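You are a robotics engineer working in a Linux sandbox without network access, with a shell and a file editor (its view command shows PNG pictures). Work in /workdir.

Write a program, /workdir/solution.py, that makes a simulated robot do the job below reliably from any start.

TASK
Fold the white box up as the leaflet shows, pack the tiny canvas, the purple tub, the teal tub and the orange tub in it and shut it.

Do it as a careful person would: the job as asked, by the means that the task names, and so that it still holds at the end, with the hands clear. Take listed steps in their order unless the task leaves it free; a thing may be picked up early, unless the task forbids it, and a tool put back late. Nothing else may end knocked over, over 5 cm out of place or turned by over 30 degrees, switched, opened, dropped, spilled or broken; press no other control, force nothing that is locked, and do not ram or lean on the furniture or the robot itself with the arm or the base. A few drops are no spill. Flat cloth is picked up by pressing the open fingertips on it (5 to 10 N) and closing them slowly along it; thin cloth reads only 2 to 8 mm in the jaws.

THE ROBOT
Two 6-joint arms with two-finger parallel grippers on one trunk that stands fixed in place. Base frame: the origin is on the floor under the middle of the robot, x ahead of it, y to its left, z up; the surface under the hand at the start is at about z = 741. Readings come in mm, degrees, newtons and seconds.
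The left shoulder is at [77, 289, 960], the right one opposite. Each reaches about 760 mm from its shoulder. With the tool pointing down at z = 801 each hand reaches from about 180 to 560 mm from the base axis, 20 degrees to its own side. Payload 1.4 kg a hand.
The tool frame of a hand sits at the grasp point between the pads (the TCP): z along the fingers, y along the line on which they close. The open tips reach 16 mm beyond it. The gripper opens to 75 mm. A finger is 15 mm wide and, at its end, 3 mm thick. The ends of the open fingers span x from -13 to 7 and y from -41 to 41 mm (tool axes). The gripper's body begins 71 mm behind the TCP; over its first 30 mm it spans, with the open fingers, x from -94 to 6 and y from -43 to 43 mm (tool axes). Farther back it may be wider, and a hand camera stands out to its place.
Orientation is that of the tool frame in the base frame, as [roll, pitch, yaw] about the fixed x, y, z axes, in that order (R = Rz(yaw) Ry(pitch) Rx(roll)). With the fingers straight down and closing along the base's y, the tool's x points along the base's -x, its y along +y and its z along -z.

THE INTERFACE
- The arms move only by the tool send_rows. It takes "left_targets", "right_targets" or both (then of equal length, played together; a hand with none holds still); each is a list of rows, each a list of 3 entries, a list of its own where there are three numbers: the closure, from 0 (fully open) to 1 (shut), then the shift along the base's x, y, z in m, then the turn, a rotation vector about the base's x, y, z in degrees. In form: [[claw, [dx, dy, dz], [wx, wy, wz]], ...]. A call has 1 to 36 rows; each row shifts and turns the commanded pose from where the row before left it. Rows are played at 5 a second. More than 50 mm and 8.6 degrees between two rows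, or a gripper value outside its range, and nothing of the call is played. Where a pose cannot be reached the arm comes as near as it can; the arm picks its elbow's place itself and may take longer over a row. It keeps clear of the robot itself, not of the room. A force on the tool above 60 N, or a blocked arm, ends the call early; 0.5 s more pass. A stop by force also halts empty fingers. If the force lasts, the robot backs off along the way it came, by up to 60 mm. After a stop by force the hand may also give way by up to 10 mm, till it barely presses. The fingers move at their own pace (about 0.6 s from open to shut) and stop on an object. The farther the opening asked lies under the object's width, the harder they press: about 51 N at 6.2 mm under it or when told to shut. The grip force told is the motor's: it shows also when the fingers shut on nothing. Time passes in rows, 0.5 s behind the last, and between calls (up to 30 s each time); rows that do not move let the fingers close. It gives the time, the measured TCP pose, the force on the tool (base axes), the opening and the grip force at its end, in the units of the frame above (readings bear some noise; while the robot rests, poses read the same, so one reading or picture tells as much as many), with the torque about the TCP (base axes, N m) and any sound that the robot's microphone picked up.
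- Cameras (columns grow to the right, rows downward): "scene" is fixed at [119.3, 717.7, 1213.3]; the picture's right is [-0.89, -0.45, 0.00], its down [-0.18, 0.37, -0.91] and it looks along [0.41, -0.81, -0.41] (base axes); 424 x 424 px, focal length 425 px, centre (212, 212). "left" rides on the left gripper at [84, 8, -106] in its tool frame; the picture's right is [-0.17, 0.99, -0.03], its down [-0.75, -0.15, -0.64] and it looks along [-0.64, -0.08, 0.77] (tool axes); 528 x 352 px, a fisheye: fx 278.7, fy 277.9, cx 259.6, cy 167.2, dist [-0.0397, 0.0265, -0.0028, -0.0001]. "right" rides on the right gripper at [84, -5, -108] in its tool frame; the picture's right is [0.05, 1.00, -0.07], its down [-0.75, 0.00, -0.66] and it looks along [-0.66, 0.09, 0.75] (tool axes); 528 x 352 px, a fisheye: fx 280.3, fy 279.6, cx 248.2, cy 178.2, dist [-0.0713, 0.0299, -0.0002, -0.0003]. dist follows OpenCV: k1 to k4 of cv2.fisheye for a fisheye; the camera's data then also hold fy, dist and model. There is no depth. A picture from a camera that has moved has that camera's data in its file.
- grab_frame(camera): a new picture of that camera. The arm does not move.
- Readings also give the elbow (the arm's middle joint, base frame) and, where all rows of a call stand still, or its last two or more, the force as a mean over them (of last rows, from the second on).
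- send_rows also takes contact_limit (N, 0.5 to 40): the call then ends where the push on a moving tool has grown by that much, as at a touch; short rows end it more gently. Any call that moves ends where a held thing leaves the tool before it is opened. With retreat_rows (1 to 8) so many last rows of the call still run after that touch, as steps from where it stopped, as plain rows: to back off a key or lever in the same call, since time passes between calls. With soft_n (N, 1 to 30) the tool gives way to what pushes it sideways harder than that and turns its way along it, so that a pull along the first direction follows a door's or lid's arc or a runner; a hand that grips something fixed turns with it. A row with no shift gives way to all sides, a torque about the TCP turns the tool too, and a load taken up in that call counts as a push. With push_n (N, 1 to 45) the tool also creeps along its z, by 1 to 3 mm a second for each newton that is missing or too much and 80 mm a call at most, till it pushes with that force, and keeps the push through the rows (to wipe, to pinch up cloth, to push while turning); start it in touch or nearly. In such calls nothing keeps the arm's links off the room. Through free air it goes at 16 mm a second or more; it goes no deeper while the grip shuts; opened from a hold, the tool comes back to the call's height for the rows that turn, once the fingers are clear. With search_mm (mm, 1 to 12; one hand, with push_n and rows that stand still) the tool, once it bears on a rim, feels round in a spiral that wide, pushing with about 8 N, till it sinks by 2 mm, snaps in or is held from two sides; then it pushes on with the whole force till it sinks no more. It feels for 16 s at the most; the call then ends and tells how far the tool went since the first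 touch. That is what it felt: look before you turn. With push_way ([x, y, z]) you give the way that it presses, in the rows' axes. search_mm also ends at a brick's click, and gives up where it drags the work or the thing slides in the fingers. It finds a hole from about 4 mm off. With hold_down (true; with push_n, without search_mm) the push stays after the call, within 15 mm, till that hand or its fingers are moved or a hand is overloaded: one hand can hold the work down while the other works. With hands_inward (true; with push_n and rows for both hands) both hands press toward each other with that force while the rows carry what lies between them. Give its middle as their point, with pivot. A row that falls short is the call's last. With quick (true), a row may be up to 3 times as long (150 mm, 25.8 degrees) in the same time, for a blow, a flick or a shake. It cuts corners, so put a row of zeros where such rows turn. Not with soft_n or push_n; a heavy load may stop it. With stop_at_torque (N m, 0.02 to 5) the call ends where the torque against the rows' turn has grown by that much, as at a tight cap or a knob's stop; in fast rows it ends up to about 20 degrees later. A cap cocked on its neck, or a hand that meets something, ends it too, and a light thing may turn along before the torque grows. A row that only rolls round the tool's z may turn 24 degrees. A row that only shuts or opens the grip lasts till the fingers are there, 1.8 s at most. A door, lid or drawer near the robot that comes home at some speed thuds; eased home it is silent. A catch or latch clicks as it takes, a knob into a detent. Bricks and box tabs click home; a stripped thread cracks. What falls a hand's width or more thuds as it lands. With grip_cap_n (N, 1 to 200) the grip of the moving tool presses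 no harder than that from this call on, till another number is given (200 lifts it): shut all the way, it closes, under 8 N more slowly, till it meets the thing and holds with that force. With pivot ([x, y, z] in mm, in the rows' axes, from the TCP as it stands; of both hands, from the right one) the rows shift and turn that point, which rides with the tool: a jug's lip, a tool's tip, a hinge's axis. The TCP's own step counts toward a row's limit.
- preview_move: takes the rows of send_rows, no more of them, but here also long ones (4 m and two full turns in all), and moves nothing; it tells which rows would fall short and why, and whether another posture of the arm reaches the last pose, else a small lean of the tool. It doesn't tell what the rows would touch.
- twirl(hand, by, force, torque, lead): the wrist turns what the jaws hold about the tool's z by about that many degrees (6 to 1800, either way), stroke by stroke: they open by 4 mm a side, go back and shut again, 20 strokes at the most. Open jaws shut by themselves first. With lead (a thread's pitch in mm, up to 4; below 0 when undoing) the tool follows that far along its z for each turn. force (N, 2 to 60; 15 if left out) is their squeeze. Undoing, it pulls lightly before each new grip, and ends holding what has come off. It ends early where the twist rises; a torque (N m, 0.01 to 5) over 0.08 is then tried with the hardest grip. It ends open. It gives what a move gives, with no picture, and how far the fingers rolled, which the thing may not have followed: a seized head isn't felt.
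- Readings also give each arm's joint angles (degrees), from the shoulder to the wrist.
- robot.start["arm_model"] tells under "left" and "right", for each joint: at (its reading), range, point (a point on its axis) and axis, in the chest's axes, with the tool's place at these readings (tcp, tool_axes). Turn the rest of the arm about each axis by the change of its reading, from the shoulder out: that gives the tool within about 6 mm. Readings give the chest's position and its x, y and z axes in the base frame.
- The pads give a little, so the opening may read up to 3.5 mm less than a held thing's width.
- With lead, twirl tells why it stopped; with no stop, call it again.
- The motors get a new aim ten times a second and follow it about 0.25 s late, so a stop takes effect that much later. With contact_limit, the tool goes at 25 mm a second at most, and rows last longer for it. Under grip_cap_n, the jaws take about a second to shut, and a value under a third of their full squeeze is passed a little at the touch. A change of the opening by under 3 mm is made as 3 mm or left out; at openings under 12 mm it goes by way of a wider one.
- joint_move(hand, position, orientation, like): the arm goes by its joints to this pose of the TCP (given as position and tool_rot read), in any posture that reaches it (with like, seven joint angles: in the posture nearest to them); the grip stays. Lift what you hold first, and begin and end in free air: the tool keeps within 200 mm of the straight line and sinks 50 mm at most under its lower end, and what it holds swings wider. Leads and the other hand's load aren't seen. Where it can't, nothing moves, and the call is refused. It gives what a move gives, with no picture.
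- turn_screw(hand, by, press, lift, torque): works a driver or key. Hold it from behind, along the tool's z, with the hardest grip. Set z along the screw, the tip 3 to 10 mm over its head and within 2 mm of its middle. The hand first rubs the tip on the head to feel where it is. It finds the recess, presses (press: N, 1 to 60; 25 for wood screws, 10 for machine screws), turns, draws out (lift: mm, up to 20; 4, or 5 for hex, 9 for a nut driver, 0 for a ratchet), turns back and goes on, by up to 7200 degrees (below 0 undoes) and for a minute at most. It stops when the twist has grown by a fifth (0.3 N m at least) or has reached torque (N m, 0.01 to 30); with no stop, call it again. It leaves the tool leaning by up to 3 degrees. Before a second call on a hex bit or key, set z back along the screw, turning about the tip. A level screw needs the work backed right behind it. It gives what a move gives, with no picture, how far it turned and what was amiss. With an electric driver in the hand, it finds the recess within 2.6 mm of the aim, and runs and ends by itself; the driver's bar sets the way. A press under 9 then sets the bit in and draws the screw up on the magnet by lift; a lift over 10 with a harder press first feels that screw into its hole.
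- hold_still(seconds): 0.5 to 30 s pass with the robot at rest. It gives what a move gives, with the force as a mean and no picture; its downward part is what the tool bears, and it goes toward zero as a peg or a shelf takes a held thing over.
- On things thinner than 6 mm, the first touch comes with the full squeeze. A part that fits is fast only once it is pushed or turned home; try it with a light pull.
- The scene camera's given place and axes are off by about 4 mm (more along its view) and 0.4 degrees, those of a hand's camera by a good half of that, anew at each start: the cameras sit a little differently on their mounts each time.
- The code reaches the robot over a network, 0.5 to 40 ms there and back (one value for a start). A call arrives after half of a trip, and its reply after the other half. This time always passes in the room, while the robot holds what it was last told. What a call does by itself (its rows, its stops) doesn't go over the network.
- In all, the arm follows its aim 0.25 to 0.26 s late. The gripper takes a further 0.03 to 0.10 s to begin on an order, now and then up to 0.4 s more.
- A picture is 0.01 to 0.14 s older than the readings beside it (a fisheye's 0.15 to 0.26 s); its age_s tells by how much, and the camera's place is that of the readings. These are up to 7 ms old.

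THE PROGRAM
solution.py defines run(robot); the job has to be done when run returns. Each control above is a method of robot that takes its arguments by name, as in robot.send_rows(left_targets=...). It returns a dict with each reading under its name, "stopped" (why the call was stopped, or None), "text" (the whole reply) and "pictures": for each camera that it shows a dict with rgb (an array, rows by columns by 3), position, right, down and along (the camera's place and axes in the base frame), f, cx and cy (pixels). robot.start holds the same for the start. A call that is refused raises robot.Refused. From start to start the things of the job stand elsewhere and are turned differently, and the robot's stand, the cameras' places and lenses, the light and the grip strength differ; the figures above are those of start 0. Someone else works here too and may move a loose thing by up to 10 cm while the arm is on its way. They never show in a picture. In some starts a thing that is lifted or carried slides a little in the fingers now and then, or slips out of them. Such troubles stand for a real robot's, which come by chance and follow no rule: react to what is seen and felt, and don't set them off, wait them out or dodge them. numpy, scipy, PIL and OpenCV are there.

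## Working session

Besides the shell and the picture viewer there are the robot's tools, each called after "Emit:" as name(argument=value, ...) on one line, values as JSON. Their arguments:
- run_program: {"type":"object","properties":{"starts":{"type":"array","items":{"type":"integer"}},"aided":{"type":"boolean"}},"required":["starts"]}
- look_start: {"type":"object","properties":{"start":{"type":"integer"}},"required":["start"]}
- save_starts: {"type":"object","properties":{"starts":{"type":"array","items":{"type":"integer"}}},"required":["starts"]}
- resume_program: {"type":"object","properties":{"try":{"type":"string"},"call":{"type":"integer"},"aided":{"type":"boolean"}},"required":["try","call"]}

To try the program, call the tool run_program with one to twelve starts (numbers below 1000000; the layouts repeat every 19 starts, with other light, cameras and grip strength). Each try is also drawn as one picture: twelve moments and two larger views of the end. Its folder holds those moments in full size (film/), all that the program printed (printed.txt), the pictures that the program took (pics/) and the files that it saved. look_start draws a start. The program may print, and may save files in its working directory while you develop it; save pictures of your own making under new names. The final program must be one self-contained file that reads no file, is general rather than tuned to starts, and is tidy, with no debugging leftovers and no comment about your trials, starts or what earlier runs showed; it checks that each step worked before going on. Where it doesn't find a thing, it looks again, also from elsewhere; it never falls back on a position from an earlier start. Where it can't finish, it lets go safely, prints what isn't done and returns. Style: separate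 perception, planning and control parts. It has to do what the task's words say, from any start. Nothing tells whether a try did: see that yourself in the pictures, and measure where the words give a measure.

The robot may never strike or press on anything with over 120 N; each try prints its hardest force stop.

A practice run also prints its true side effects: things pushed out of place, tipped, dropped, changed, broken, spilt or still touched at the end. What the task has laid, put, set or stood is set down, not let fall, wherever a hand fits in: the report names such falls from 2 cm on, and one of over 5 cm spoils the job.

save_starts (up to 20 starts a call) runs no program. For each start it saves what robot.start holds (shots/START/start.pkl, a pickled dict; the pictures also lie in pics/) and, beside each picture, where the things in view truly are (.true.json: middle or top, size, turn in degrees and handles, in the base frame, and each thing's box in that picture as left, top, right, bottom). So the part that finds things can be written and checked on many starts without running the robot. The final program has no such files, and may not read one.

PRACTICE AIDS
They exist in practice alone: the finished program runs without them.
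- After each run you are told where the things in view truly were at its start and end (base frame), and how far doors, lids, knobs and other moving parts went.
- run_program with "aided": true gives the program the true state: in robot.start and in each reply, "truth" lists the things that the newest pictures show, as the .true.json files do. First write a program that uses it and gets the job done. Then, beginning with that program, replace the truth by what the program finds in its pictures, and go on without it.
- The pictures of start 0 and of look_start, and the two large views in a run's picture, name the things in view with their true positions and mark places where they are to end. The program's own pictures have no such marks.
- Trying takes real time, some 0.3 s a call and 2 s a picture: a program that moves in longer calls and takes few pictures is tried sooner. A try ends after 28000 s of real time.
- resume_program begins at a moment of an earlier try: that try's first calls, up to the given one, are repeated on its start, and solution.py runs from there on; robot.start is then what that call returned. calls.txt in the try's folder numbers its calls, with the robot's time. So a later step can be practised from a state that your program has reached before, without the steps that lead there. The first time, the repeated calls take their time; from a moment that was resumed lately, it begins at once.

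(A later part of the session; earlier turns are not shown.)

```bash
cd /workdir && cat src/j_job.py
```

```text
# ========================================================================================= the job

CAMERAS = (*HANDS, 'scene')


class Worker:
    """The moves and looks that all steps share."""

    def __init__(self, robot):
        self.robot, self.hands, self.world = robot, Hands(robot), World()
        self.arms, self.calibration, self.work = self.hands.arms, None, None
        self.failures = 0  # of the step in hand

    def view(self, camera):
        return View(camera, self.robot.grab_frame(camera=camera)['pictures'][camera], self.hands)

    def space(self, hand, without=None, **options):
        return Space(self.hands, hand, self.world.obstacles(without), self.world.level, **options)

    def travel(self, hand, goal, rest=1, **options):
        way, room = self.space(hand, **options).way(self.hands.aim(hand), goal)
        if room < -6:
            raise Trouble(f'there is no free way for the {hand} hand')
        self.hands.move(hand, *way, step=45, rest=rest)
        self.hands.hang_free(hand)

    def rest(self, hand):
        goal = rest_pose(self.arms[hand], self.world.level)
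        if norm(goal.p - self.hands.aim(hand).p) > 20:
            self.travel(hand, goal, rest=0)

    def watch(self, hand, target, heading=None, distance=450):
        """Aims a hand's camera at a point, from that hand's own side unless a heading is given."""
        heading = -90 * self.arms[hand].side if heading is None else heading
        self.travel(hand, roomiest(self.space(hand).room, watch_poses(target, heading, distance), 15)[0])

    def survey(self, hand, expected=None, anew=False):
        """Measures the box, as `hand` will meet it. The panels in `expected` have been moved, to about these angles."""
        views, expected = [self.view(camera) for camera in (hand, OTHER[hand], 'scene')], expected or {}
        before, self.world.box = self.world.box, self.world.box.folded(expected)
        found = (not anew and follow_box(views, before, expected)) or search_box(views, self.world.box)
        if not found:
            raise Trouble('the box is not where it was')
        tips = self.hands.pose(hand).p
        slip = found.views[0].p + found.views[0].R @ views[0].R.T @ (tips - views[0].p) - tips
        self.world.box = found.box.moved(found.box.origin - slip * [1, 1, 0], found.box.yaw)
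        return self.world.box

    def hold_down(self, hand, x, y, lean=0.0, gap=0.0):
        """Sets the fingertips on the card and keeps them pressing."""
        box, arm = self.world.box, self.arms[hand]
        hover = tips_at(box.at(x, y, CARD + 6), box.tool(0, lean, -90 * arm.side), gap)
        self.travel(hand, hover)
        self.hands.settle(hand, hover, within=1.5)
        touching = shifted(self.hands.aim(hand), -Z * 6)
        self.hands.move(hand, touching, arm.pressing(touching, -Z * 17), step=5, rest=2)

    def lift_off(self, hand, height=30):
        pose = self.hands.pose(hand)._replace(gap=self.hands.aim(hand).gap)
        self.hands.move(hand, *(shifted(pose, Z * z) for z in (0, 4, 12, height)), grip_cap_n=200)
        self.hands.hang_free(hand)

    def look_from(self, hand, pose):
        """A list with the view from a pose; empty if the hand can't get there."""
        space = self.space(hand)
        way, room = space.way(self.hands.aim(hand), pose) if space.room(pose) > 0 else (None, -1)
        if room < 0:
            return []
        with suppress(Trouble):  # a view from where the hand got to serves as well
            self.hands.move(hand, *way, step=45, rest=2)
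        self.hands.hang_free(hand)
        return [self.view(hand)]

    def look_round(self):
        """Finds the blank, the table and the things, and learns the errors of the arms."""
        views, self.world = [self.view(camera) for camera in CAMERAS], World()
        for x, y, z, heading, lean in ((380, 110, 200, 0, 15), (340, 170, 170, -90, -10), (420, 150, 170, -130, -10),
                                       (400, 200, 110, -20, 35), (380, 330, 190, -20, 15)):
            for hand, arm in self.arms.items():
                place = vec(x, (y + 30 * self.failures) * arm.side, TABLE_LEVEL + z)
                views += self.look_from(hand, Pose(place, tool(heading * arm.side, lean), OPEN))
        self.calibration = Calibration(self.hands, find_blank(views, TABLE_LEVEL))
        self.world.box = self.calibration.learn(views)
        if self.calibration.rests_on(views) < 3:
            raise Trouble('the blank is nowhere to be seen')
        for turn, (hand, arm) in product((-50, 40), self.arms.items()):
            middle = self.world.box.at(*MIDDLE)
            self.rest(OTHER[hand])
            poses = watch_poses(middle, arm.azimuth(middle) - turn * arm.side, 330)
            views += self.look_from(hand, roomiest(self.space(hand).room, poses, 15)[0])
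        views.append(self.view('scene'))
        self.world.box = self.calibration.learn(views)
        if self.calibration.rests_on(views) < 6 or not self.calibration.rests_on(views[-4:]):
            raise Trouble('the blank is not seen clearly')
        self.world.table = Table(views, self.world.box)
        self.work = work_place(self.world.table)
        for name in THINGS:
            place = find_thing(name, views, self.world.table, self.world.box)
            if place:
                self.world.things[name] = place

    def calibrate(self):
        """Refines the arms' errors in the postures that the folding takes."""
        box, views = self.world.box, []
        for hand, arm in self.arms.items():
            self.rest(OTHER[hand])
            for x, y, z, heading, lean, toward in ((0, 150, 70, 0, 35, -90), (40, 120, 85, -90, 35, 0), (-50, 140, 85, -90, 28, 180),
                                                   (0, 130, 50, -90, 0, 0), (-10, 70, 75, 0, 20, 90), (0, 30, 70, 60, 0, 0)):
                place = box.at(x, MIDDLE[1] + y * arm.side, z)
                views += self.look_from(hand, Pose(place, box.tool(heading * arm.side, lean, toward * arm.side), OPEN))
        self.calibration.blanks.append(box)
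        self.world.box = self.calibration.learn(views)


class Carrier(Worker):
    """The steps that move the things and the box about."""

    just_found = None

    def search(self, name):
        """Looks all over the table for a thing, from ever new places."""
        views = []
        for x, y in ((560, 130), (420, 300), (380, 40), (620, 330), (420, 480)):
            for hand, arm in self.arms.items():
                target = vec(x, y * arm.side, self.world.level)
                self.rest(OTHER[hand])
                self.watch(hand, target, arm.azimuth(target), 300)
                views.append(self.view(hand))
            views.append(self.view('scene'))
            place = find_thing(name, views, self.world.table, self.world.box)
            if place:
                self.world.things[name], self.just_found = place, name
                return
        raise Trouble(f'the {name} is nowhere to be seen')

    def spot(self, name, hand):
        """Where a hand's camera sees a thing, near the place that it is thought to have; or None."""
        was, view = self.world.things[name], self.view(hand)
        now, score = match_thing(name, [view], self.world.table, self.world.box, was.p)
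        sight = now.p + Z * SIZES[name][2] - view.p
        away, doubt = unit(sight * [1, 1, 0]), 5 * norm(sight[:2]) / abs(sight[2])  # a flat view tells distance poorly
        return now._replace(p=now.p - away * 0.7 * np.clip((now.p - was.p) @ away, -doubt, doubt)) if score > (0.5 if name == CANVAS else 0.3) else None

    def plan(self, name, goals, holds=HOLDS):
        spaces = {hand: self.space(hand, name, alone=True) for hand in HANDS}
        return plan_carry(spaces, name, self.world.things[name], goals, holds)

    def carry(self, plan):
        """Picks a thing up and sets it down. If it has gone or slips, finds it anew and leaves it at that."""
        _, name, hand, take, put, goal = plan
        hands, things, was = self.hands, self.world.things, self.world.things[name]
        self.rest(OTHER[hand])
        self.travel(hand, backed(take), rest=2, without=name)
        # The white canvas on the white card can't be told from one side; a search just before has seen it from many.
        now, self.just_found = self.spot(name, hand) or (was if name == self.just_found else None), None
        if now is None:
            return self.search(name)
        things[name], shift, turn = now, (now.p - was.p) * [1, 1, 0], wrap(now.yaw - was.yaw, 180) * (name == CANVAS)
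        if norm(shift) > 16 or abs(turn) > 12:
            return
        take = shifted(turned(take, was.p, Z * turn), shift)
        take = next(pose for pose in [take, *between(take, plan.take, 2)] if self.arms[hand].reaches(pose))
        for pose in (backed(take, 35), take):
            hands.approach(hand, pose)
        hands.grip(hand, 0, rest=5, grip_cap_n=18)
        if self.holds(hand):
            load = np.r_[(things[name].p + Z * 18 - take.p) @ take.R, SIZES[name][0] / 2 + 2]
            hands.move(hand, lifted(take)._replace(gap=0), step=12)
            try:
                self.travel(hand, shifted(put, Z * 16)._replace(gap=0), without=name, load=load)
            except Trouble:
                put, goal = take, things[name]
                self.travel(hand, shifted(put, Z * 16)._replace(gap=0), without=name, load=load)
        arrived = self.holds(hand)
        for z in (8, 0) if arrived else ():
            hands.approach(hand, shifted(put, Z * z)._replace(gap=0))
            arrived, things[name] = self.holds(hand), goal
        hands.grip(hand, min(hands.read(hand).gap + 14, OPEN), grip_cap_n=200)
        hands.move(hand, backed(hands.aim(hand), 70), step=25)
        hands.grip(hand, OPEN)
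        now = self.spot(name, hand)
        if now is None and not arrived:
            return self.search(name)
        things[name] = now or goal

    def holds(self, hand):
        return self.hands.read(hand).gap > 12

    def is_parked(self, name, parking):
        place = self.world.things[name]
        obstacles = np.vstack([self.world.obstacles(name), self.work.folded(OPEN_TRAY).points()[::2]])
        spaces = {hand: Space(self.hands, hand, obstacles[obstacles[:, 2] > self.world.level + 8], self.world.level, alone=True) for hand in HANDS}
        return parking.allows(name, place) and plan_carry(spaces, name, place, [self.slot(name, self.work)], HOLDS[:3])

    def slot(self, name, box):
        return Place(box.at(*SLOTS[name], CARD), box.yaw)

    def make_room(self):
        """Brings the things out of the box's way and into easy reach."""
        for name in THINGS:
            if name not in self.world.things:
                self.search(name)
        parking = Parking(self.world, self.work, list(self.arms.values()))
        for _ in range(12):
            waiting = [name for name in THINGS if not self.is_parked(name, parking)]
            if not waiting:
                return
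            plans = [self.plan(name, parking.places(name)) for name in waiting]
            if not any(plans):
                plans = [self.plan(name, parking.places(name, relay=True)) for name in waiting]
            if not any(plans):
                break
            self.carry(min(filter(None, plans), key=lambda plan: plan.cost))
        raise Trouble(f'the {waiting[0]} could not be moved')

    def draw_toward(self, goal):
        """Takes the box by a side wall and draws it toward a place."""
        hands, spaces = self.hands, {hand: self.space(hand, alone=True) for hand in HANDS}
        (hand, wall, take, draw, leave, drawn), _ = roomiest(
            lambda way: min(map(spaces[way.hand].freedom, [backed(way.take[0]), *way.take, *way.draw, way.leave, backed(way.leave)])),
            drawings(self.world.box, goal), 12)
        self.rest(OTHER[hand])
        self.travel(hand, backed(take[0], 35))
        hands.approach(hand, take[0])
        extra = hands.aim(hand).p - take[0].p
        hands.move(hand, *(shifted(pose, extra) for pose in take), step=8, rest=2, grip_cap_n=200)
        hands.move(hand, *draw, step=15, rest=1)
        hands.settle(hand, draw[-1], within=2)
        hands.move(hand, leave, step=8, rest=1)
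        hands.move(hand, backed(leave, 35))
        hands.grip(hand, OPEN)
        self.world.box = drawn
        self.watch(OTHER[hand], drawn.origin)
        self.survey(hand, {} if drawn.is_locked() else {wall: drawn.angles[wall]})

    def misplacement(self):
        box = self.world.box
        return norm(box.origin - self.work.origin) + 2.5 * abs(wrap(box.yaw - self.work.yaw))

    def draw_box(self, within=24):
        """Draws the box to its work place."""
        for attempt in range(6):
            if self.misplacement() < within + 4 * attempt:
                return
            self.draw_toward(self.work)
        raise Trouble('the box could not be drawn to its work place')

    def take_stock(self):
        """Looks the box over from both sides, and draws it back if the work has shifted it."""
        for _ in range(2):
            for hand in HANDS:
                self.watch(hand, self.world.box.at(*MIDDLE))
            self.survey('left')
            if self.misplacement() < 22:
                return
            self.draw_box(16)

    def is_packed(self, name):
        x, y, _ = self.world.box.local(foot_outline(name, self.world.things[name])).T
        return abs(x).max() < 77 and -75 < y.min() and y.max() < 64

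    def check_contents(self):
        """Looks into the box from above, and finds anew any tub that isn't there."""
        box = self.world.box
        self.rest('right')
        self.travel('left', Pose(box.at(0, 60, 150), box.tool(-90, -10), OPEN), rest=2)
        places = {name: self.spot(name, 'left') for name in LID_TINTS}
        for name, place in places.items():
            if place is None:
                self.search(name)

    def pack(self):
        self.take_stock()
        for _ in range(12):
            if all(map(self.is_packed, THINGS)):
                self.check_contents()
            name = next((name for name in THINGS if not self.is_packed(name)), None)
            if name is None:
                return
            plan = (self.plan(name, [self.slot(name, self.world.box)])
                    or self.plan(name, Parking(self.world, self.world.box, list(self.arms.values())).places(name)))
            if plan is None:
                break
            self.carry(plan)
        raise Trouble(f'the {name} could not be put into the box')


class Folder(Carrier):
    """The steps that fold the card."""

    tried = ()
    forces = FORCES[0]

    def adapt_forces(self, steps):
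        self.forces = FORCES[np.clip(FORCES.index(self.forces) + steps, 0, len(FORCES) - 1)]

    def opening(self, name):
        angles = self.world.box.angles
        return angles[name] + (angles['inner'] if name == 'top' else 0)

    def land(self, astride, flat, tilt=0.0):
< truncated lines 304-385 >
...r angle in np.linspace(65, goal, 10)), rest=1)
            force = 0.0
            while force < 30 and (missing := goal - side_angle(box, hands.pose('left')) + max(force - 12, 0) / 3) > 1:
                force += np.clip(missing / 3, 1.5, 4)
                hands.move('left', pushing(goal, force), rest=1)
            hands.grip('left', 0, rest=8)
            hands.move('left', *(side_pose(box, name, angle) for angle in np.linspace(goal, 65, 11)), step=8)
            hands.rise('left', 45)
            hands.grip('left', OPEN)
            self.survey('left', {name: 88, name.replace('side', 'front ear'): -10, name.replace('side', 'back ear'): -10})
        if self.world.box.angles[name] < 82:
            raise Trouble(f'the {name} does not stay upright')

    def stance(self, names, hands):
        """The best stance for one of some panels; after a failure, rather a new one."""
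        spaces = {(name, hand): self.space(hand, name, alone=True) for name, hand in product(names, hands)}
        best = max(stances(names, hands),
                   key=lambda stance: ease(spaces[stance[:2]], self.world, stance, self.forces.pin) - 15 * self.tried.count(stance))
        self.tried += (best,)
        return best

    def bare_edge(self, name):
        """Shifts the box if the table's edge lies just beyond that of a flat panel on its near side."""
        for _ in range(3):
            box = self.world.box
            width = ledge(self.world.table, box, name)
            if box.angles[name] >= FLAT or snag(width) < 0:
                return
            x = min(box.origin[0] - width + vec(-12, 24), key=lambda x: abs(x - self.work.origin[0]))
            self.draw_toward(box.moved((x, *self.work.origin[1:]), self.work.yaw))

    def fold_first_side(self):
        """Folds up whichever side wall is easiest to get at where the blank lies, as a handle."""
        box = self.world.box
        stance = self.stance([name for name in SIDES if box.angles[name] > FLAT] or SIDES, HANDS)
        self.rest(stance.hand)
        self.watch(OTHER[stance.hand], box.hinge(stance.name)[0])
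        self.crease(stance, 145, 7 + Astride(self.space(stance.hand, stance.name), box, stance, 19).most_lean() / 3)

    def fold_sides(self):
        self.bare_edge('near side')
        for name in reversed(SIDES):
            if self.opening(name) < 60:
                self.watch('right', self.world.box.origin)
                self.crease(self.stance([name], ['left']), 145, 60)
        self.take_stock()
        self.hold_down('right', 0, -165, 25)
        for name in SIDES:
            self.press_side(name)
        self.lift_off('right')

    def fold_ear(self, name, hand, goal, enough):
        """Takes an ear by its upper edge and swings it far in, so that it comes to rest square to its wall."""
        hands, arm, wall = self.hands, self.arms[hand], PANELS[name].parent
        for more in (0, 5, 9, 9, None):
            box = self.world.box
            start = box.angles[name]
            if start >= enough:
                return
            if more is None:
                raise Trouble(f'the {name} does not stay folded in')
            angles = [angle for angle in np.linspace(start, goal + more, 30) if arm.reaches(ear_pose(arm, box, name, 0, {name: angle}, angle), 2)]
            angles = list(dropwhile(lambda angle: not arm.reaches(ear_pose(arm, box, name, 0, {}, angle), 3), angles))
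            if not angles:
                raise Trouble(f'the {name} is out of reach')
            around = ear_pose(arm, box, name, 50, {}, angles[0])
            self.travel(hand, arm.raised(around, 30))
            hands.approach(hand, around)
            hands.grip(hand, 0, rest=3, grip_cap_n=200)
            held = 0.2 < hands.read(hand).gap < 6
            if held:
                hands.move(hand, *(ear_pose(arm, box, name, 0, {name: angle, wall: 89}, angle) for angle in angles[::-2][::-1]), rest=8)
                hands.move(hand, *(ear_pose(arm, box, name, 0, {name: angle, wall: 89}) for angle in np.linspace(angles[-1], 97, 5)))
            hands.grip(hand, 30)
            hands.rise(hand, 35)
            hands.grip(hand, OPEN)
            self.survey(hand, {wall: 86, name: 87 if held else start})

    def fold_back_ears(self):
        self.take_stock()
        self.hold_down('left', 0, 140, gap=70)
        for name in ('far back ear', 'near back ear'):
            self.fold_ear(name, 'right', 165, 85)
        self.lift_off('left')

    def fold_front_ears(self):
        self.take_stock()
        self.hold_down('right', 0, -165, 25)
        self.crease(stances(['top'], ['left'])[0], 46, 9)
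        for name in ('far front ear', 'near front ear'):
            self.fold_ear(name, 'left', 158, 80)
        self.lift_off('right')

    def push_along(self, hand, x, stations, bias, other=None):
        """Leads a fingertip through stations over the front wall (left hand) or the back wall (right hand).

        `bias` is what has to be added to the soft arm's aim; it is kept up to date.
        """
        box, arm = self.world.box, self.arms[hand]
        for station in stations:
            goal, tip = at_station(box, arm.side, x, station)
            aim = arm.pressing(shifted(goal, bias), box.R @ vec(0, *station[5:]), goal.p + goal.R @ tip + bias)
            self.hands.move_both({hand: [aim], **({OTHER[hand]: [other]} if other else {})}, step=10, rest=1)
            pose = self.hands.pose(hand)
            bias[:] = np.clip(bias + 0.6 * (goal.p - pose.p + (goal.R - pose.R) @ tip), -8, 8)
            if self.hands.force(hand)[2] > 25:
                raise Trouble('the card has jammed')

    def fold_front(self):
        """Pushes the front wall up, rolls its hem over the ears and presses the tabs into their slots."""
        hands, x = self.hands, -52
        self.take_stock()
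        self.hold_down('right', -10, -38, 15)
        self.crease(stances(['top'], ['left'])[0], 46, 6)
        box = self.survey('left')
        y, z = beyond_wall(1, 0, self.opening('top'), 50)
        outside, under = (tips_at(box.at(x, y + ahead, max(z - 11, 5)), box.tool(0, 40, -90), 0) for ahead in (20, 0))
        self.travel('left', shifted(outside, Z * 8))
        hands.approach('left', outside)
        hands.move('left', shifted(hands.aim('left'), under.p - outside.p), step=8)
        self.push_along('left', x, ROLLING, np.zeros(3))

        def pinch(height, lean, gap):
            return with_tip(box.at(x, 77.5, height), box.tool(0, lean, 180), gap)

        lean = next((lean for lean in (25, 22, 19) if self.arms['left'].reaches(pinch(28, lean, 13), 3)), 16)
        hands.move('left', pinch(30, 0, 13), pinch(28, lean, 13), step=8, rest=1)
        hands.clicks = 0
        hands.grip('left', 0, rest=5, grip_cap_n=7)
        for height in (10, 3, -3, -9, -15):
            if hands.clicks < 2 and hands.force('left')[2] < 40:
                hands.move('left', pinch(height, lean, 0), step=4, rest=2)
        hands.move('left', pinch(28, lean, 0), step=8)
        hands.grip('left', 40, grip_cap_n=200)
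        hands.rise('left', 65)
        self.lift_off('right')
        if hands.clicks < 2:
            raise Trouble('the tabs of the front wall did not click home')
        self.world.box = box.folded(LOCKED)

    def fold_lid_flaps(self):
        self.take_stock()
        self.watch('left', self.world.box.at(0, -210, 0))
        self.crease(stances(['flap'], ['right'])[0], 117, 50)
        self.take_stock()
        self.bare_edge('near wing')
        for name in WINGS:
            self.watch('left', self.world.box.at(0, -210, 0))
            self.crease(self.stance([name], ['right']), 165, 85)

    def raise_back(self):
        """Folds the back wall up by one of the lid's wings, with the left hand holding the tray."""
        self.take_stock()
        hands, box, (left, right) = self.hands, self.world.box, self.arms.values()
        holding = tips_at(box.at(-60, 77.4, 30), box.tool(0, 22, 180), 30)
        self.travel('left', shifted(holding, Z * 35))
        hands.approach('left', holding)
        hands.grip('left', 0, rest=2, grip_cap_n=30)
        holding = shifted(hands.aim('left'), -Z * 4)
        around = wing_pose(box, box.angles['back'], box.angles['lid'])._replace(gap=40)
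        self.travel('right', backed(around, 55))
        hands.approach('right', around)
        hands.grip('right', 0, rest=3, grip_cap_n=200)
        for back, lid, force in RAISING:
            push, crease = box.R @ vec(0, sin(back), cos(back) - 0.3) * force, box.folded({'back': back}).on('back', (-83, -131.7, 0))
            hands.move_both({'left': [left.pressing(holding, -push * [1, 1, 0])], 'right': [right.pressing(wing_pose(box, back, lid), push, crease)]},
                            step=10, turn=4, rest=10 * (back > 90))
        hands.grip('right', 40)
        hands.move('right', backed(hands.aim('right'), 55))
        hands.grip('right', OPEN)
        hands.grip('left', 30)
        hands.rise('left', 45)
        self.watch('left', box.origin)
        if self.survey('right', {'back': 33, 'lid': -2}).lid_slope() < 12:
            raise Trouble('the back wall does not stay raised')

    def reach_under_lid(self):
        box = self.world.box
        _, y, z = box.local(box.folded({'back': min(box.angles['back'], 35), 'lid': min(box.angles['lid'], 0)}).on('lid', (0, -284, 0)))
        outside, under = (tips_at(box.at(0, y + ahead, max(0.75 * z - 15, 6)), box.tool(0, 48, 90), 0) for ahead in (-35, 25))
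        self.travel('right', outside)
        self.hands.move('right', under)

    def shove_back(self):
        """Pushes the box back by its front wall, if it has slid that way."""
        box = self.world.box
        if (slid := self.work.local(box.origin)[1]) > 40:
            outside, pushing = (tips_at(box.at(0, y, 25), box.tool(-90, 15), OPEN) for y in (100, 86 - slid))
            self.travel('left', shifted(outside, Z * 50))
            self.hands.move('left', outside, pushing, shifted(pushing, box.R @ vec(0, 40, 40)), step=12)
            self.world.box = box.moved(box.at(0, -slid, 0), box.yaw)

    def swing_lid(self, bias):
        """The right hand swings the lid over the tray, while the left one backs the box."""
        self.watch('right', self.work.at(*MIDDLE))
        self.shove_back()
        self.travel('left', in_front(self.world.box, 110, 55))
        self.hands.approach('left', in_front(self.survey('left'), 84, 42))
        self.reach_under_lid()
        self.push_along('right', 0, SWINGING, bias)

    def lid_lag(self, station, flap, bias):
        """Takes the left hand back and the right one to a station, and measures how far the lid is behind it."""
        clear_of_rim = shifted(self.hands.aim('left'), self.world.box.R @ vec(0, 6, 12))
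        self.hands.move('left', clear_of_rim, in_front(self.world.box, 110, 74), in_front(self.world.box, 128, 56), step=12)
        self.push_along('right', 0, [station], bias)
        expected = {'back': 89, 'lid': station[1] - 2}
        self.world.box = self.world.box.folded({**expected, **dict.fromkeys(WINGS, 89), 'flap': flap})
        return sum(station[:2]) - self.survey('left', expected).lid_slope()

    def tuck_flap(self, bias):
        """Lowers the lid while the left hand bends its flap in. Gives how far the lid then lags the right hand."""
        lag = np.clip(self.lid_lag(TUCKING[0], 58, bias), -4, 10)
        hands, box = self.hands, self.world.box
        hands.move('left', at_flap(box, 55, 25), at_flap(box, 85), step=10, rest=1)
        hands.approach('left', at_flap(box, 105))
        extra = hands.aim('left').p - at_flap(box, 105).p
        for station, guide in zip(ahead_by(lag, TUCKING), GUIDING):
            self.push_along('right', 0, [station], bias, shifted(in_front(box, *guide), extra))
        return self.lid_lag(TUCKING[-1], 90, bias)

    def shut(self):
        """Swings the lid over, tucks its flap in, presses it down and sees that it stays."""
        hands, bias = self.hands, np.zeros(3)
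        self.swing_lid(bias)
        for _ in range(3):
            lag = self.tuck_flap(bias)
            if lag < 8:
                break
        else:
            self.push_along('right', 0, [TUCKING[0], *reversed(SWINGING[-4:])], bias)
            raise Trouble('the flap does not go in')
        self.push_along('right', 0, ahead_by(np.clip(lag, 0, 5), CLOSING), bias)
        hands.move('right', hands.aim('right'), rest=25)
        hands.grip('right', OPEN)
        self.lift_off('right', 90)
        self.world.box = self.world.box.folded(dict.fromkeys(NAMES[1:], 90.0))
        for hand in HANDS:
            self.watch(hand, self.world.box.origin, distance=380)
        if not shows_shut([self.view(hand) for hand in HANDS], self.world.box):
            raise Trouble('the lid does not stay shut')


class Job(Folder):
    """The steps in their order, each tried again after a mishap."""

    TRIES = 4

    def steps(self):
        return [self.look_round, self.make_room, self.fold_first_side, self.draw_box, self.calibrate, self.fold_sides, self.fold_back_ears,
                self.fold_front_ears, self.fold_front, self.fold_lid_flaps, self.raise_back, self.pack, self.shut]

    def let_go(self):
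        """Ends all pressing and holding, and backs the hands off the work."""
        hands = self.hands
        for hand, arm in self.arms.items():
            pose = hands.pose(hand)._replace(gap=hands.aim(hand).gap)
            with suppress(Trouble):
                hands.move(hand, pose, step=8)
            with suppress(Trouble):
                hands.grip(hand, min(hands.read(hand).gap + 25, OPEN), grip_cap_n=200)
                if pose.p[2] < TABLE_LEVEL + 130:
                    out = backed(hands.aim(hand), 60)
                    hands.move(hand, out if arm.reaches(out) else arm.raised(hands.aim(hand), 60), step=12)
                hands.hang_free(hand)

    def recover(self):
        """Lets go and looks the box over, from other places after each failure."""
        self.let_go()
        if self.work:
            for hand, arm in self.arms.items():
                self.watch(hand, self.world.box.at(*MIDDLE), (20 * self.failures - 110) * arm.side)
            self.survey('left', anew=True)

    def attempt(self, step):
        """Whether a step could be done."""
        for failures in range(self.TRIES):
            self.failures = failures
            try:
                if failures:
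                    self.recover()
                step()
                return True
            except Trouble as trouble:
                print(f'{title(step)}: {trouble}')
        return False


def title(step):
    return step.__name__.replace('_', ' ')


def run(robot):
    job = Job(robot)
    steps = job.steps()
    while steps and job.attempt(steps[0]):
        del steps[0]
    if steps:
        job.let_go()
        print('Not done:', ', '.join(map(title, steps)))
    else:
        print('The box is folded, packed and shut.')
```

```bash
cd /workdir && sed -n 300,390p src/j_job.py
```

```text
        angles = self.world.box.angles
        return angles[name] + (angles['inner'] if name == 'top' else 0)

    def land(self, astride, flat, tilt=0.0):
        """Sets the pinning tip down, and aims deeper if the soft arm does not press hard enough."""
        hands, hand = self.hands, astride.stance.hand
        hands.approach(hand, shifted(astride.landing(flat, 0, tilt), Z * 6))
        touching = shifted(hands.aim(hand), -Z * (7 + astride.stance.slant / 10))
        hands.move(hand, touching, astride.landing(flat, astride.force, tilt), step=5, rest=1)
        missing = astride.force - hands.force(hand)[2]
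        if missing > 3:
            astride.pin[2] -= min(missing / 3.5, 4)
            hands.move(hand, astride.landing(flat, astride.force, tilt), rest=1)

    def catch(self, astride, tilt):
        """Closes the jaws on a flat panel's cut edge, and gives their gap. It is the outer tip that should slide."""
        hands, hand, least = self.hands, astride.stance.hand, astride.width + astride.inset - 0.5
        for _ in range(6):
            astride.force = self.forces.pin
            self.land(astride, True, tilt)
            landed = hands.pose(hand)
            hands.move(hand, astride.catching(tilt), step=2, rest=5, grip_cap_n=self.forces.catch)
            closed = hands.pose(hand)
            outer_slid = (tip_of(landed) - tip_of(closed)) @ astride.outward + (landed.gap - closed.gap) / 2
            if closed.gap > landed.gap - 4:  # both tips have stuck
                self.adapt_forces(-1)
            elif closed.gap > least:
                return closed.gap
            elif outer_slid > 16:  # the outer tip has passed over the edge
                astride.pin, tilt = astride.pin + astride.outward * 1.5, tilt - 1
            else:  # the pin has slid onto the panel itself
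                astride.pin, tilt = astride.pin - astride.outward * np.clip(outer_slid - 6, -2, 3), tilt + 0.4
                self.adapt_forces(1)
            self.lift_off(hand, 12)
        raise Trouble(f'the edge of the {astride.stance.name} could not be caught')

    def crease(self, stance, goal, enough):
        """Folds a panel one-handed, toward `goal` degrees, till it rests at `enough`."""
        name, hand, width = stance.name, stance.hand, WIDTHS[stance.name]
        hands, space, moving = self.hands, self.space(hand, name), 'inner' if name == 'top' else name
        origin = self.world.box.origin
        for attempt in range(8):
            angle = self.opening(name)
            if angle >= enough * (1 - attempt / 150):
                return
            if norm(self.world.box.origin - origin) > 65:
                raise Trouble('the box has slid away under the hand')
            flat = angle < FLAT
            inset = -3.0 * (name == 'top') if flat else min(width + 3, 70 - width * cos(angle))
            if attempt == 0:
                self.travel(hand, shifted(Astride(space, self.world.box, stance, inset).landing(flat), Z * 12))
                self.survey(hand)
            astride = Astride(space, self.world.box, stance, inset)
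            if flat:
                self.adapt_forces(attempt % 2)
                gap = self.catch(astride, (-1.5, -0.3, -2.7)[attempt % 3])
                reached = 40 if name == 'top' else max(astride.most_lean([width]), 40)
                prying = Astride(space, self.world.box, stance, max(gap - width, inset), astride.force)
                prying.pin[2] = astride.pin[2]
                over, back = prying.pry(reached)
            else:
                self.land(astride, False)
                over, back, reached = astride.stroke(angle, goal, np.interp(angle, (65, 80), (25, 33)))
            # A quick roll would lift the pin.
            hands.move(hand, over[0], *over, turn=2.5, rest=10 if reached > 150 else 1, grip_cap_n=self.forces.hold)
            hands.move(hand, *back, turn=4, grip_cap_n=200)
            if hand in hands.unsure:
                hands.rise(hand, 15)
            self.survey(hand, {moving: springs_back_to(reached - 8)})
        raise Trouble(f'the {name} does not stay folded')

    def press_side(self, name):
        """Presses a side wall so far over that it comes to rest upright; any farther, and its ears are bent back."""
        hands, arm, side = self.hands, self.arms['left'], PANELS[name].outward[0]
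        for goal in (152, 157, 161, 165):
            box = self.world.box
            if box.angles[name] >= 85:
                return

            def pushing(angle, force):
                return arm.pressing(side_pose(box, name, angle), box.R @ vec(-side * sin(angle), 0, cos(angle)) * 3 - Z * force)

            outside = shifted(side_pose(box, name, np.clip(box.angles[name] - 15, 10, 50)), box.R[:, 0] * side * 12)
            self.travel('left', arm.raised(outside, 35))
            hands.approach('left', outside)
            hands.move('left', *(pushing(angle, 0) for angle in np.linspace(65, goal, 10)), rest=1)
            force = 0.0
            while force < 30 and (missing := goal - side_angle(box, hands.pose('left')) + max(force - 12, 0) / 3) > 1:
                force += np.clip(missing / 3, 1.5, 4)
                hands.move('left', pushing(goal, force), rest=1)
            hands.grip('left', 0, rest=8)
```

```bash
cd /workdir && cat src/i_folds.py src/d_control.py
```

```text
# ================================================================================ planning: folding

PIN_FORCE = 20.0
EASED = 13.0  # the pin's force on the way back, when the arm's lag adds to it
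# The forces of the pin, and of the jaws as they catch and hold a panel's cut edge, for ever more slippery card.
Forces = namedtuple('Forces', 'pin catch hold')
FORCES = [Forces(PIN_FORCE, 24, 12), Forces(27, 17, 11), Forces(33, 13, 10)]
# A panel that one hand folds alone, that hand, which way it faces along the crease, where on the crease,
# and how far it slants along the crease, for reach.
Stance = namedtuple('Stance', 'name hand facing along slant')
ALONG = {'far side': (0, 45, -45), 'near side': (0, 45, -45), 'top': (-35,), 'far wing': (16,), 'near wing': (-16,), 'flap': (0,)}


class Astride:
    """One fingertip pins the card down, `inset` behind a crease, while the other finger takes the panel up and over."""

    def __init__(self, space, box, stance, inset, force=PIN_FORCE):
        self.space, self.inset, self.stance, self.width, self.force = space, inset, stance, WIDTHS[stance.name], force
        crease, axis = box.hinge(stance.name)
        self.outward = unit(np.cross(Z, axis))
        self.pin = vec(*(crease + axis * stance.along - self.outward * (inset + FINGER_END))[:2], box.origin[2] + CARD)

    def pose(self, lean, gap, force=0.0, share=0.0, squeeze=0.0, back=0.0):
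        """The hand rolled about its pinning tip; `share` of its force bears on the other tip."""
        azimuth, across = atan2(self.outward[1], self.outward[0]), self.outward * cos(lean) + Z * sin(lean)
        R = tool(azimuth + self.stance.facing, lean, azimuth) @ rot_y(-self.stance.slant)
        corner = R @ vec(min(self.stance.slant, 6.5), 0, TIP_REACH)
        pose = Pose(self.pin + across * (FINGER_END + gap / 2 - back) - corner, R, gap - squeeze)
        return self.space.arm.pressing(pose, -Z * force, self.pin + across * gap * share) if force else pose

    def landing(self, flat, force=0.0, tilt=0.0):
        """Both fingertips down, well to either side of a panel that lies flat: as they close, the hand levels itself."""
        return self.pose(tilt, self.width + self.inset + 16, force, 0.5, back=7) if flat else self.pose(0, OPEN, force)

    def catching(self, tilt):
        return self.pose(tilt, self.width + self.inset, self.force, 0.5, squeeze=8)

    def leaving(self, gap):
        return [self.pose(3, gap, EASED), self.pose(3, gap, 1), shifted(self.pose(3, gap), Z * 11)]

    def polar(self, angle, radius):
        """The distance and elevation, from the pin, of a point on the panel's outer face."""
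        out = self.inset + FINGER_END + radius * cos(angle) + CARD / 2 * sin(angle)
        up = radius * sin(angle) - CARD / 2 * (1 + cos(angle))
        return np.hypot(out, up), atan2(up, out)

    def pry(self, top):
        """The ways up and back down for a panel that lies flat, held by its cut edge alone."""
        gap = self.width + self.inset
        return ([self.pose(lean, gap - self.inset * (1 - cos(lean)), self.force, squeeze=8) for lean in np.linspace(0, top, 7)],
                [self.pose(top, gap + 8, EASED), self.pose(top * 0.6, gap + 10, EASED), *self.leaving(gap + 10)])

    def most_lean(self, gaps=(30, OPEN)):
        def is_free(lean, gap):
            pose, pressing = self.pose(lean, gap), self.pose(lean, gap, self.force)
            return min(self.space.freedom(pose), self.space.freedom(pressing)) > 20 and self.space.clearance(pose) > 0

        return next((lean for lean in range(56, 28, -4) if all(is_free(lean, gap) for gap in gaps)), 28)

    def stroke(self, start, goal, force):
        """The ways over and back for a panel that stands open, and the angle that it gets to."""
        most_lean = self.most_lean()
        height = self.polar(start, self.width)[0] * sin(self.polar(start, self.width)[1])
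        over, reached, lean, gap = [], start, 0.0, 70.0
        for angle in np.arange(start, min(goal, 150), 6.0):
            distance, elevation = self.polar(angle, self.width)
            depth = min(height - np.clip((angle - max(start, 50)) / 3.5, 0, np.clip(height - 10, 0, 9)), distance)
            roll = max(elevation - np.degrees(np.arcsin(depth / distance)), min(angle - 86, 24))
            if (roll > most_lean and angle < most_lean + 50) or angle > 90 + min(roll, most_lean):
                break  # the edge would stick on the pad, or has left it
            reached, lean = angle, min(roll, most_lean)
            gap = distance * cos(elevation - lean) - FINGER_END
            over.append(self.pose(lean, gap, PIN_FORCE, squeeze=np.clip((60 + lean - angle) / 4, 0, 5)))
        if 84 + lean < reached < goal:  # the panel lies along the finger, whose tip now pushes it on
            radius = (self.inset + FINGER_END) * sin(max(lean, 8))
            for angle in np.linspace(reached, goal, 5)[1:]:
                distance, lean = self.polar(angle, radius)
                reached, gap = angle, distance - FINGER_END
                over.append(self.pose(lean, gap, force, (angle - 90) / 230))
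        back = np.linspace((max(lean, 30), min(gap + 4, OPEN)), (20, OPEN), 6)
        return over, [self.pose(*step, EASED) for step in back] + self.leaving(OPEN), reached


def stances(names, hands):
    return [Stance(name, hand, 90 * (PANELS[name].outward[0] or 1) * (1 if hand == 'right' else -1), along, slant)
            for name, hand, slant in product(names, hands, (0, 12, 24)) for along in ALONG[name]]


def ease(space, world, stance, force):
    """How well a stance suits: it leaves room, lets the hand roll far and is plain."""
    prying, stroking = (Astride(space, world.box, stance, inset) for inset in (0, 19))
    poses = [shifted(prying.landing(True, 0, -4), Z * 10), prying.pose(40, 60), prying.pose(40, 60, force), *prying.leaving(62),
             shifted(stroking.landing(False), Z * 70)]
    room = min(world.table.inside(prying.pin) - 10, *map(space.fit, poses))
    if world.box.angles[stance.name] < FLAT:
        room = min(room, 5 - snag(ledge(world.table, world.box, stance.name, stance.along)) * 3)
    return 0.5 * min(room, 40) + 5 * min(room, 10) + 1.5 * min(stroking.most_lean(), 48) - 0.4 * stance.slant - 0.05 * abs(stance.along)


def springs_back_to(angle):
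    return 0.58 * (angle - 12)


def side_pose(box, name, angle):
    """Shut fingertips on the outer face of a side wall."""
    side = PANELS[name].outward[0]
    point = box.at(side * (86 + 42 * cos(angle) + 4 * sin(angle)), 25, CARD / 2 + 42 * sin(angle) - cos(angle))
    return tips_at(point, box.tool(-90, 8, 0), 0)


def side_angle(box, pose):
    """How far a side wall is folded under shut fingertips."""
    x, _, z = box.local(tip_of(pose))
    return atan2(z - CARD, abs(x) + FINGER_END - 86)


def ear_pose(arm, box, name, gap, angles, least=0.0):
    """The fingers on either side of an ear's upper edge, turned as if it stood at `least` degrees or more."""
    side, end = np.sign(PANELS[name].pivot[:2])
    box = box.folded(angles)
    R = box.tool(side * end * (max(box.angles[name], least) - 90))
    return arm.raised(Pose(box.on(name, (side * 136.8, end * 110, CARD / 2)), R, gap), 0)


def wing_pose(box, back, lid):
    """The fingers shut on the near wing, close to the lid's crease."""
    at = box.folded({'back': back, 'lid': lid}).on('near wing', (-105, -180, CARD / 2))
    return Pose(at, box.R @ rot_x(-back - lid) @ tool(90, 30), 0)


def in_front(box, y, z):
    """The left hand's open fingertips, pointing at the box from the front."""
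    return with_tip(box.at(0, y, z), box.tool(-90, 52), 60)


def at_flap(box, angle, off=4):
    _, y, z = box.local(box.folded({'flap': angle}).on('flap', (0, -304, 0)))
    return in_front(box, y + off, z - 4)


def beyond_wall(end, wall, panel, radius):
    """The y and z of a fingertip on the panel that follows the front wall (`end` 1) or the back wall (-1)."""
    slope, top = wall + panel, 4.6 * (end > 0)
    return vec(end * (79.7 + 52 * cos(wall) + top * cos(wall + 12) + radius * cos(slope) + 2 * sin(slope)),
               CARD / 2 + 52 * sin(wall) + top * sin(wall + 12) + radius * sin(slope) - cos(slope))


def at_station(box, end, x, station):
    """The pose of the hand at one of the stations below, and its leading fingertip in the tool's axes."""
    wall, panel, radius, lean, gap = station[:5]
    R, tip = box.tool(0, lean, -90 * end), vec(0, -end * (gap + FINGER_END) / 2, TIP_REACH)
    return Pose(box.at(x, *beyond_wall(end, wall, panel, radius)) - R @ tip, R, gap), tip


def ahead_by(lag, stations):
    return [(wall, panel + lag, *rest) for wall, panel, *rest in stations]


# The angles of the back wall and the lid while a wing leads them, and the force on the crease between them.
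RAISING = [(25, -12, 1.5), (50, -25, 3), (72, -38, 4.5), (92, -52, 6), (70, -30, 2.5), (45, -5, 0), (24, 16, -1.5), (33, 0, 0)]
# Stations of a fingertip that pushes a wall up and the panel beyond it over: their two angles, the tip's
# distance from the crease, the tool's lean, the fingers' gap, and the push along the box's y and z.
ROLLING = [(3, 55, 31, 40, 0, -2, 0.5), (25, 52, 33, 40, 0, -1.5, 0.3), (50, 52, 33, 35, 0, -1.7, 0),
           (72, 52, 33, 25, 30, -1.5, -0.8), (88, 52, 33, 15, 55, -1.3, -1.3), (90, 60, 33, 5, 55, -1.3, -2.5),
           (90, 68, 33, 0, 55, -1, -3), (90, 77, 33, 0, 55, -0.5, -3), (90, 88, 33, 0, 55, -0.3, -3.5),
           (90, 100, 33, 0, 50, 0, -3.5), (90, 112, 33, 0, 45, 0.3, -3.5), (90, 125, 33, 0, 36, 0.5, -4),
           (90, 140, 33, 0, 26, 0.5, -3)]
# A fingertip does not slide toward a crease: the lid is bent first, and then taken anew close to the back wall.
SWINGING = [(45, 8, 122, 48, 0, 0.4, 0.3), (60, 18, 124, 48, 0, 0.5, 0.1), (75, 30, 126, 48, 0, 0.6, -0.1),
            (88, 44, 128, 48, 0, 0.6, -0.5), (65, 30, 128, 48, 0, 0, 0), (40, 15, 125, 48, 0, 0, 0), (30, 5, 90, 48, 0, 0, 0),
            (38, 10, 55, 48, 40, 0, 0), (60, 26, 53, 45, 56, 1, 0), (80, 40, 50, 45, 56, 1.3, -1), (90, 50, 47, 45, 54, 1.5, -2)]
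# From here on the lower fingertip backs the back wall.
TUCKING = [(90, 58, 46, 45, 54, 1.2, -2), (90, 66, 46, 39, 53, 2, -2.5), (90, 73, 46, 33, 52, 2, -2.5),
           (90, 79, 46, 28, 51, 2, -3), (90, 84, 46, 24, 50, 2, -3)]
GUIDING = [(59, 110), (64, 91), (67, 73), (71, 61)]  # the y and z of the left fingertips on the flap meanwhile
CLOSING = [(90, 88, 46, 21, 49, 1, -4), (90, 90, 46, 19, 48, 1, -5)]
# ========================================================================================= control

HIGH_ABOVE = 860.0


def between(start, goal, step, turn=8.0):
    """Poses on the straight way from one pose to another, the first left out."""
    w = turn_of(goal.R @ start.R.T)
    count = int(max(norm(goal.p - start.p) / step, norm(w) / turn)) + 1
    return [Pose(start.p + (goal.p - start.p) * k / count, rot(w * k / count) @ start.R, goal.gap) for k in range(1, count + 1)]


class Hands:
    """Moves the two hands through true poses and keeps the newest readings."""

    def __init__(self, robot):
        self.robot, self.reading = robot, robot.start
        self.arms = {hand: Arm(hand, robot.start['chest position']) for hand in HANDS}
        self.sent = {hand: self.read(hand) for hand in HANDS}
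        self.scene_errors, self.clicks, self.unsure = np.zeros(6), 0, set()

    def read(self, hand):
        """The pose as the motors tell it."""
        R = Rotation.from_euler('xyz', self.reading[hand + '_tool_rot'], degrees=True).as_matrix()
        return Pose(vec(*self.reading[hand + '_position']), R, self.reading[hand + '_finger_gap'])

    def pose(self, hand):
        p, R, gap = self.read(hand)
        return Pose(*self.arms[hand].actual(p, R, self.sent[hand]), gap)

    def aim(self, hand):
        p, R, gap = self.sent[hand]
        return Pose(*self.arms[hand].actual(p, R), gap)

    def force(self, hand):
        return vec(*self.reading.get(hand + '_mean force', self.reading[hand + '_contact_force']))

    def move(self, hand, *poses, **options):
        self.move_both({hand: poses}, **options)

    def move_both(self, ways, step=30.0, turn=8.0, rest=0, **options):
        """Goes straight from pose to pose, by `step` mm and `turn` degrees a row at most, then stands for `rest` rows."""
        self.play({hand: self.motor_poses(hand, poses, step, turn) for hand, poses in ways.items()}, rest, options)

    def play(self, rows, rest, options):
        count = max(len(poses) for poses in rows.values()) + rest
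        rows = {hand: poses + poses[-1:] * (count - len(poses)) for hand, poses in rows.items()}
        for first in range(0, count, 36):
            self.send({hand: poses[first:first + 36] for hand, poses in rows.items()}, options)

    def grip(self, hand, gap, rest=1, **options):
        self.send({hand: [self.sent[hand]._replace(gap=gap)] * (1 + rest)}, options)

    def rise(self, hand, height):
        self.move(hand, self.arms[hand].raised(self.aim(hand), height))
        self.hang_free(hand)

    def hang_free(self, hand):
        """A stop leaves the motors' aim in doubt; in free air it is what they read. The doubt ends high above the work."""
        if hand in self.unsure:
            self.grip(hand, self.sent[hand].gap)
            self.sent[hand] = self.read(hand)._replace(gap=self.sent[hand].gap)
            if self.sent[hand].p[2] > HIGH_ABOVE:
                self.unsure.remove(hand)

    def approach(self, hand, goal):
        """Goes straight to a pose nearby, with the sag that the arm shows now made up for, and settles there."""
        aim = shifted(goal, Z * np.clip(self.aim(hand).p[2] - self.pose(hand).p[2], 0, 8))
        self.move(hand, aim if self.arms[hand].reaches(aim) else goal, step=12, rest=1)
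        self.settle(hand, goal)

    def settle(self, hand, goal, within=1.3, most=12.0):
        """Asks for more than the goal, by `most` mm at the most, till the soft arm has got there."""
        for _ in range(3):
            miss = goal.p - self.pose(hand).p
            if norm(miss) < within:
                break
            aim = self.aim(hand)
            extra = aim.p + miss - goal.p
            aim = shifted(aim, miss - extra * max(0.0, 1 - most / max(norm(extra), 1e-6)))
            if self.arms[hand].reaches(aim):
                self.move(hand, aim, rest=1)

    def motor_poses(self, hand, poses, step, turn):
        arm, last, asked = self.arms[hand], self.aim(hand), [self.sent[hand]]
        for goal in poses:
            for pose in between(last, goal, step, turn):
                p, R = arm.nominal(pose.p, pose.R)
                if arm.margin(p, R) < 0.3:
                    raise Trouble(f'the {hand} hand cannot reach {np.round(pose.p)}')
                asked += between(asked[-1], Pose(p, R, pose.gap), 49.0, 8.5)
            last = goal
        return asked[1:]

    def aim_after_stop(self, hand):
        """A stop sets the motors' aim to where the arm is, but for a little of its downward push."""
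        return shifted(self.read(hand), -Z * np.clip(self.force(hand)[2] / 2, 0, 10))

    def send(self, poses, options):
        targets = {}
        for hand, way in poses.items():
            targets[hand + '_targets'] = [
                [float(np.clip(1 - b.gap / OPEN, 0, 1)), ((b.p - a.p) / 1000).tolist(), turn_of(b.R @ a.R.T).tolist()]
                for a, b in zip([self.sent[hand]] + way, way)]
        try:
            self.reading = self.robot.send_rows(**targets, **options)
        except self.robot.Refused as refusal:
            raise Trouble(f'a move was refused: {refusal}')
        self.clicks += self.reading['text'].count('click')
        short = self.reading['stopped'] or ('out of reach' in self.reading['text'] and 'out of reach')
        ways = {**{hand: [self.sent[hand]] * len(way) for hand in HANDS}, **poses}
        self.sent = {hand: self.aim_after_stop(hand)._replace(gap=way[-1].gap) if short else way[-1] for hand, way in ways.items()}
        self.unsure.update(HANDS if short else ())
        if short and 'left the tool' in short:
            # Card that gives way between the fingers reads like a lost load; whoever carries a thing checks the gap.
            row = re.search(r'row (\d+)', self.reading['text'])
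            done = min(int(row.group(1)) if row else 1, len(way) - 1)
            self.play({hand: between(self.sent[hand], way[done], 12.0, 2.5) + way[done + 1:] for hand, way in ways.items()}, 0, options)
        elif short:
            raise Trouble(f'a move ended early: {short}')
```

```bash
cd /workdir/dev && W=1500 ./F 81 41; W=1200 ./F 81 48; W=1200 ./F 81 54
```

```text
== 41
fold_first_side #89 t172 | * fs r 0 0 48 | s27 329,-56/18 | !! fold first side: the edge of the far side could not be caught crease:1818 catch:1797 | SEARCHBOX | s30 304,-68/22 | * fs l -45 0 48 | s33 304,-68/22 | s36 304,-68/22 fs=6 | s39 304,-68/22 fs=21 | s42 304,-68/22 fs=44 
fold_sides #210 t404 | * ns l 0 12 44 | s60 374,58/1 | catch8 | #224 ['stopped in row 17 (left hand): the arm was blocked; the commanded pose is now the measured one'] | !! fold sides: a move ended early: stopped in row 17 (left hand): the arm was blocked; the commanded pose is now the measured one crease:1827 move:456 move_both:460 play:466 send:537 | SEARCHBOX | s63 376,60/0 ns=0(+20) | * ns l 0 24 48 | s66 376,60/0 | s69 376,60/0 ns=39 | s72 377,60/0 ns=77 nfe=-9(+9) nbe=-9(+8) | * fs l 0 12 56 | s75 377,60/0 nfe=-9(+9) nbe=-9(+9) | s78 376,60/0 fs=77 ffe=-8(+7) fbe=-8(+7) nfe=-9(+9) nbe=-9(+9) | s81 377,60/0 e1,7 fbe=-8(+8) nfe=-9(+7) nbe=-9(+9) | @146 | @147 | @149 | @150 | @152 | s84 376,60/0 fs=91 ffe=-16 fbe=-16 nbe=-9(+9) | @145 | @147 | @148 | @148 | @148 | @148 | @149 | @149 | @149 | @149 | @150 | @150 | @152 | @152 | @152 | @153 | @153 | @156 | s87 376,60/0 ns=96 nfe=-31 nbe=-31 
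fold_front #419 t752 | s117 374,60/0 | * top l -35 0 28 | s120 374,60/0 | !! HARD #455 k120 -5,-1,47 0,0,21 | !! fold front: the tabs of the front wall did not click home | SEARCHBOX | s126 374,60/0 e1,5 front=52(-49) inner=115(-98) | s129 374,60/0 e1,5 front=52(-49) inner=115(-98) | * top l -35 0 28 | s132 374,60/0 e1,6 front=52(-49) inner=115(-98) | !! fold front: the tabs of the front wall did not click home | SEARCHBOX | s135 374,60/0 e0,4 front=17(+9) inner=104(-13) | s138 374,60/0 e1,4 front=17(+9) inner=104(-13) | * top l -35 0 28 | s141 374,60/0 e2,4 front=17(+8) inner=104(-10) | !! fold front: the tabs of the front wall did not click home | SEARCHBOX | s144 374,61/0 front=18(+10) inner=104(-11) | s147 374,61/0 front=18(+8) inner=104(-12) | * top l -35 0 28 | s150 374,61/0 front=18(+8) inner=104(-9) | !! fold front: the tabs of the front wall did not click home
GAVE UP
== 48
make_room #36 t71 | teal r36 654,-167>612,-184 c4 off 4,0,0 e-4,-1 | oran r36 612,-64>588,-100 c4 off 2,-1,0 e1,-8 | purp l45 729,183>612,188 c4 off 8,1,0 e-5,-1 | SEARCH tiny canvas | tiny r45 628,-291>588,-292 c10 off -47,28,0 | tiny r0 542,-264>528,-352 c1 off 0,0,0
fold_first_side #119 t212 | * fs l -45 24 56 | s33 410,58/-11 | catch22 | #147 ['stopped in row 14 (left hand): the force on the tool passed its limit at 71 N (the readings are from after the stop); the commanded pose is now the measured one'] | !! fold first side: a move ended early: stopped in row 14 (left hand): the force on the tool passed its limit at 71 N (the readings are from after the stop); the commanded pose is now the measured one crease:1827 move:456 move_both:460 play:466 send:537 | SEARCHBOX | s36 392,58/-7 | * fs l -45 12 56 | s39 392,58/-7 | #172 ['stopped in row 19 (left hand): the arm was blocked (hand on something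 outside); the commanded pose is now the measured one'] | !! fold first side: a move ended early: stopped in row 19 (left hand): the arm was blocked (hand on something outside); the commanded pose is now the measured one crease:1827 move:456 move_both:460 play:466 send:537 | SEARCHBOX | s42 388,55/-5 | * fs l -45 0 56 | s45 388,55/-5 | #198 ['stopped in row 20 (left hand): the arm was blocked (hand on something outside); the commanded pose is now the measured one'] | !! fold first side: a move ended early: stopped in row 20 (left hand): the arm was bloc
GAVE UP
== 54
fold_sides #171 t313 | * ns l 0 12 48 | s53 368,66/1 | catch9 | s56 369,67/1 ns=17 | #195 ['stopped in row 3 (left hand): the force on the tool passed its limit at 60 N (the readings are from after the stop); the commanded pose is now the measured one'] | !! fold sides: a move ended early: stopped in row 3 (left hand): the force on the tool passed its limit at 60 N (the readings are from after the stop); the commanded pose is now the measured one crease:1828 move:456 move_both:460 play:466 send:537 | SEARCHBOX | s59 379,65/-1 | * ns l 45 12 44 | s62 379,65/-1 | s65 379,65/-1 ns=73 | * fs l 0 12 56 | s68 379,65/-1 | #228 ['stopped in row 20 (left hand): the force on the tool passed its limit at 60 N (the readings are from after the stop); the commanded pose is now the measured one'] | !! fold sides: a move ended early: stopped in row 20 (left hand): the force on the tool passed its limit at 60 N (the readings are from after the stop); the commanded pose is now the measured one crease:1827 move:456 move_both:460 play:466 send:537 | SEARCHBOX | s71 323,64/6 fs=41(+23) | s74 323,64/6 | draw r ns 370,65 lean 0,0,12 room14 | s77 368,65/0 ns=73 | s80 368,65/-0 | @141 | @145 | @147 | @148 
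fold_lid_flaps #451 t784 | s128 369,66/0 | * flap r 0 0 52 | s131 369,66/0 | s134 369,64/0 flap=4 | #478 ['stopped in row 14 (right hand): the arm was blocked (hand on something outside); the commanded pose is now the measured one'] | !! fold lid flaps: a move ended early: stopped in row 14 (right hand): the arm was blocked (hand on something outside); the commanded pose is now the measured one crease:1827 move:456 move_both:460 play:466 send:535 play:466 send:537 | SEARCHBOX | s137 366,64/1 | s140 366,64/1 | * flap r 0 0 52 | s143 366,64/1 | s146 366,64/1 flap=60 | s149 366,64/1 | * nw r -16 24 48 | s152 366,64/1 | #525 ['stopped in row 17 (right hand): the arm was blocked (hand on something outside); the commanded pose is now the measured one'] | !! fold lid flaps: a move ended early: stopped in row 17 (right hand): the arm was blocked (hand on something outside); the commanded pose is now the measured one crease:1827 move:456 move_both:460 play:466 send:537 | #530 ["right hand out of reach, approached as far as the arm can: row 1 (row 1: the arm can't take that pose from this posture; short by 0.0 mm and 5.0 degrees)"] | SEARCHBOX | s155 378,66/0 | s158 378,66/0 | * flap r 0 0 5
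GAVE UP
```

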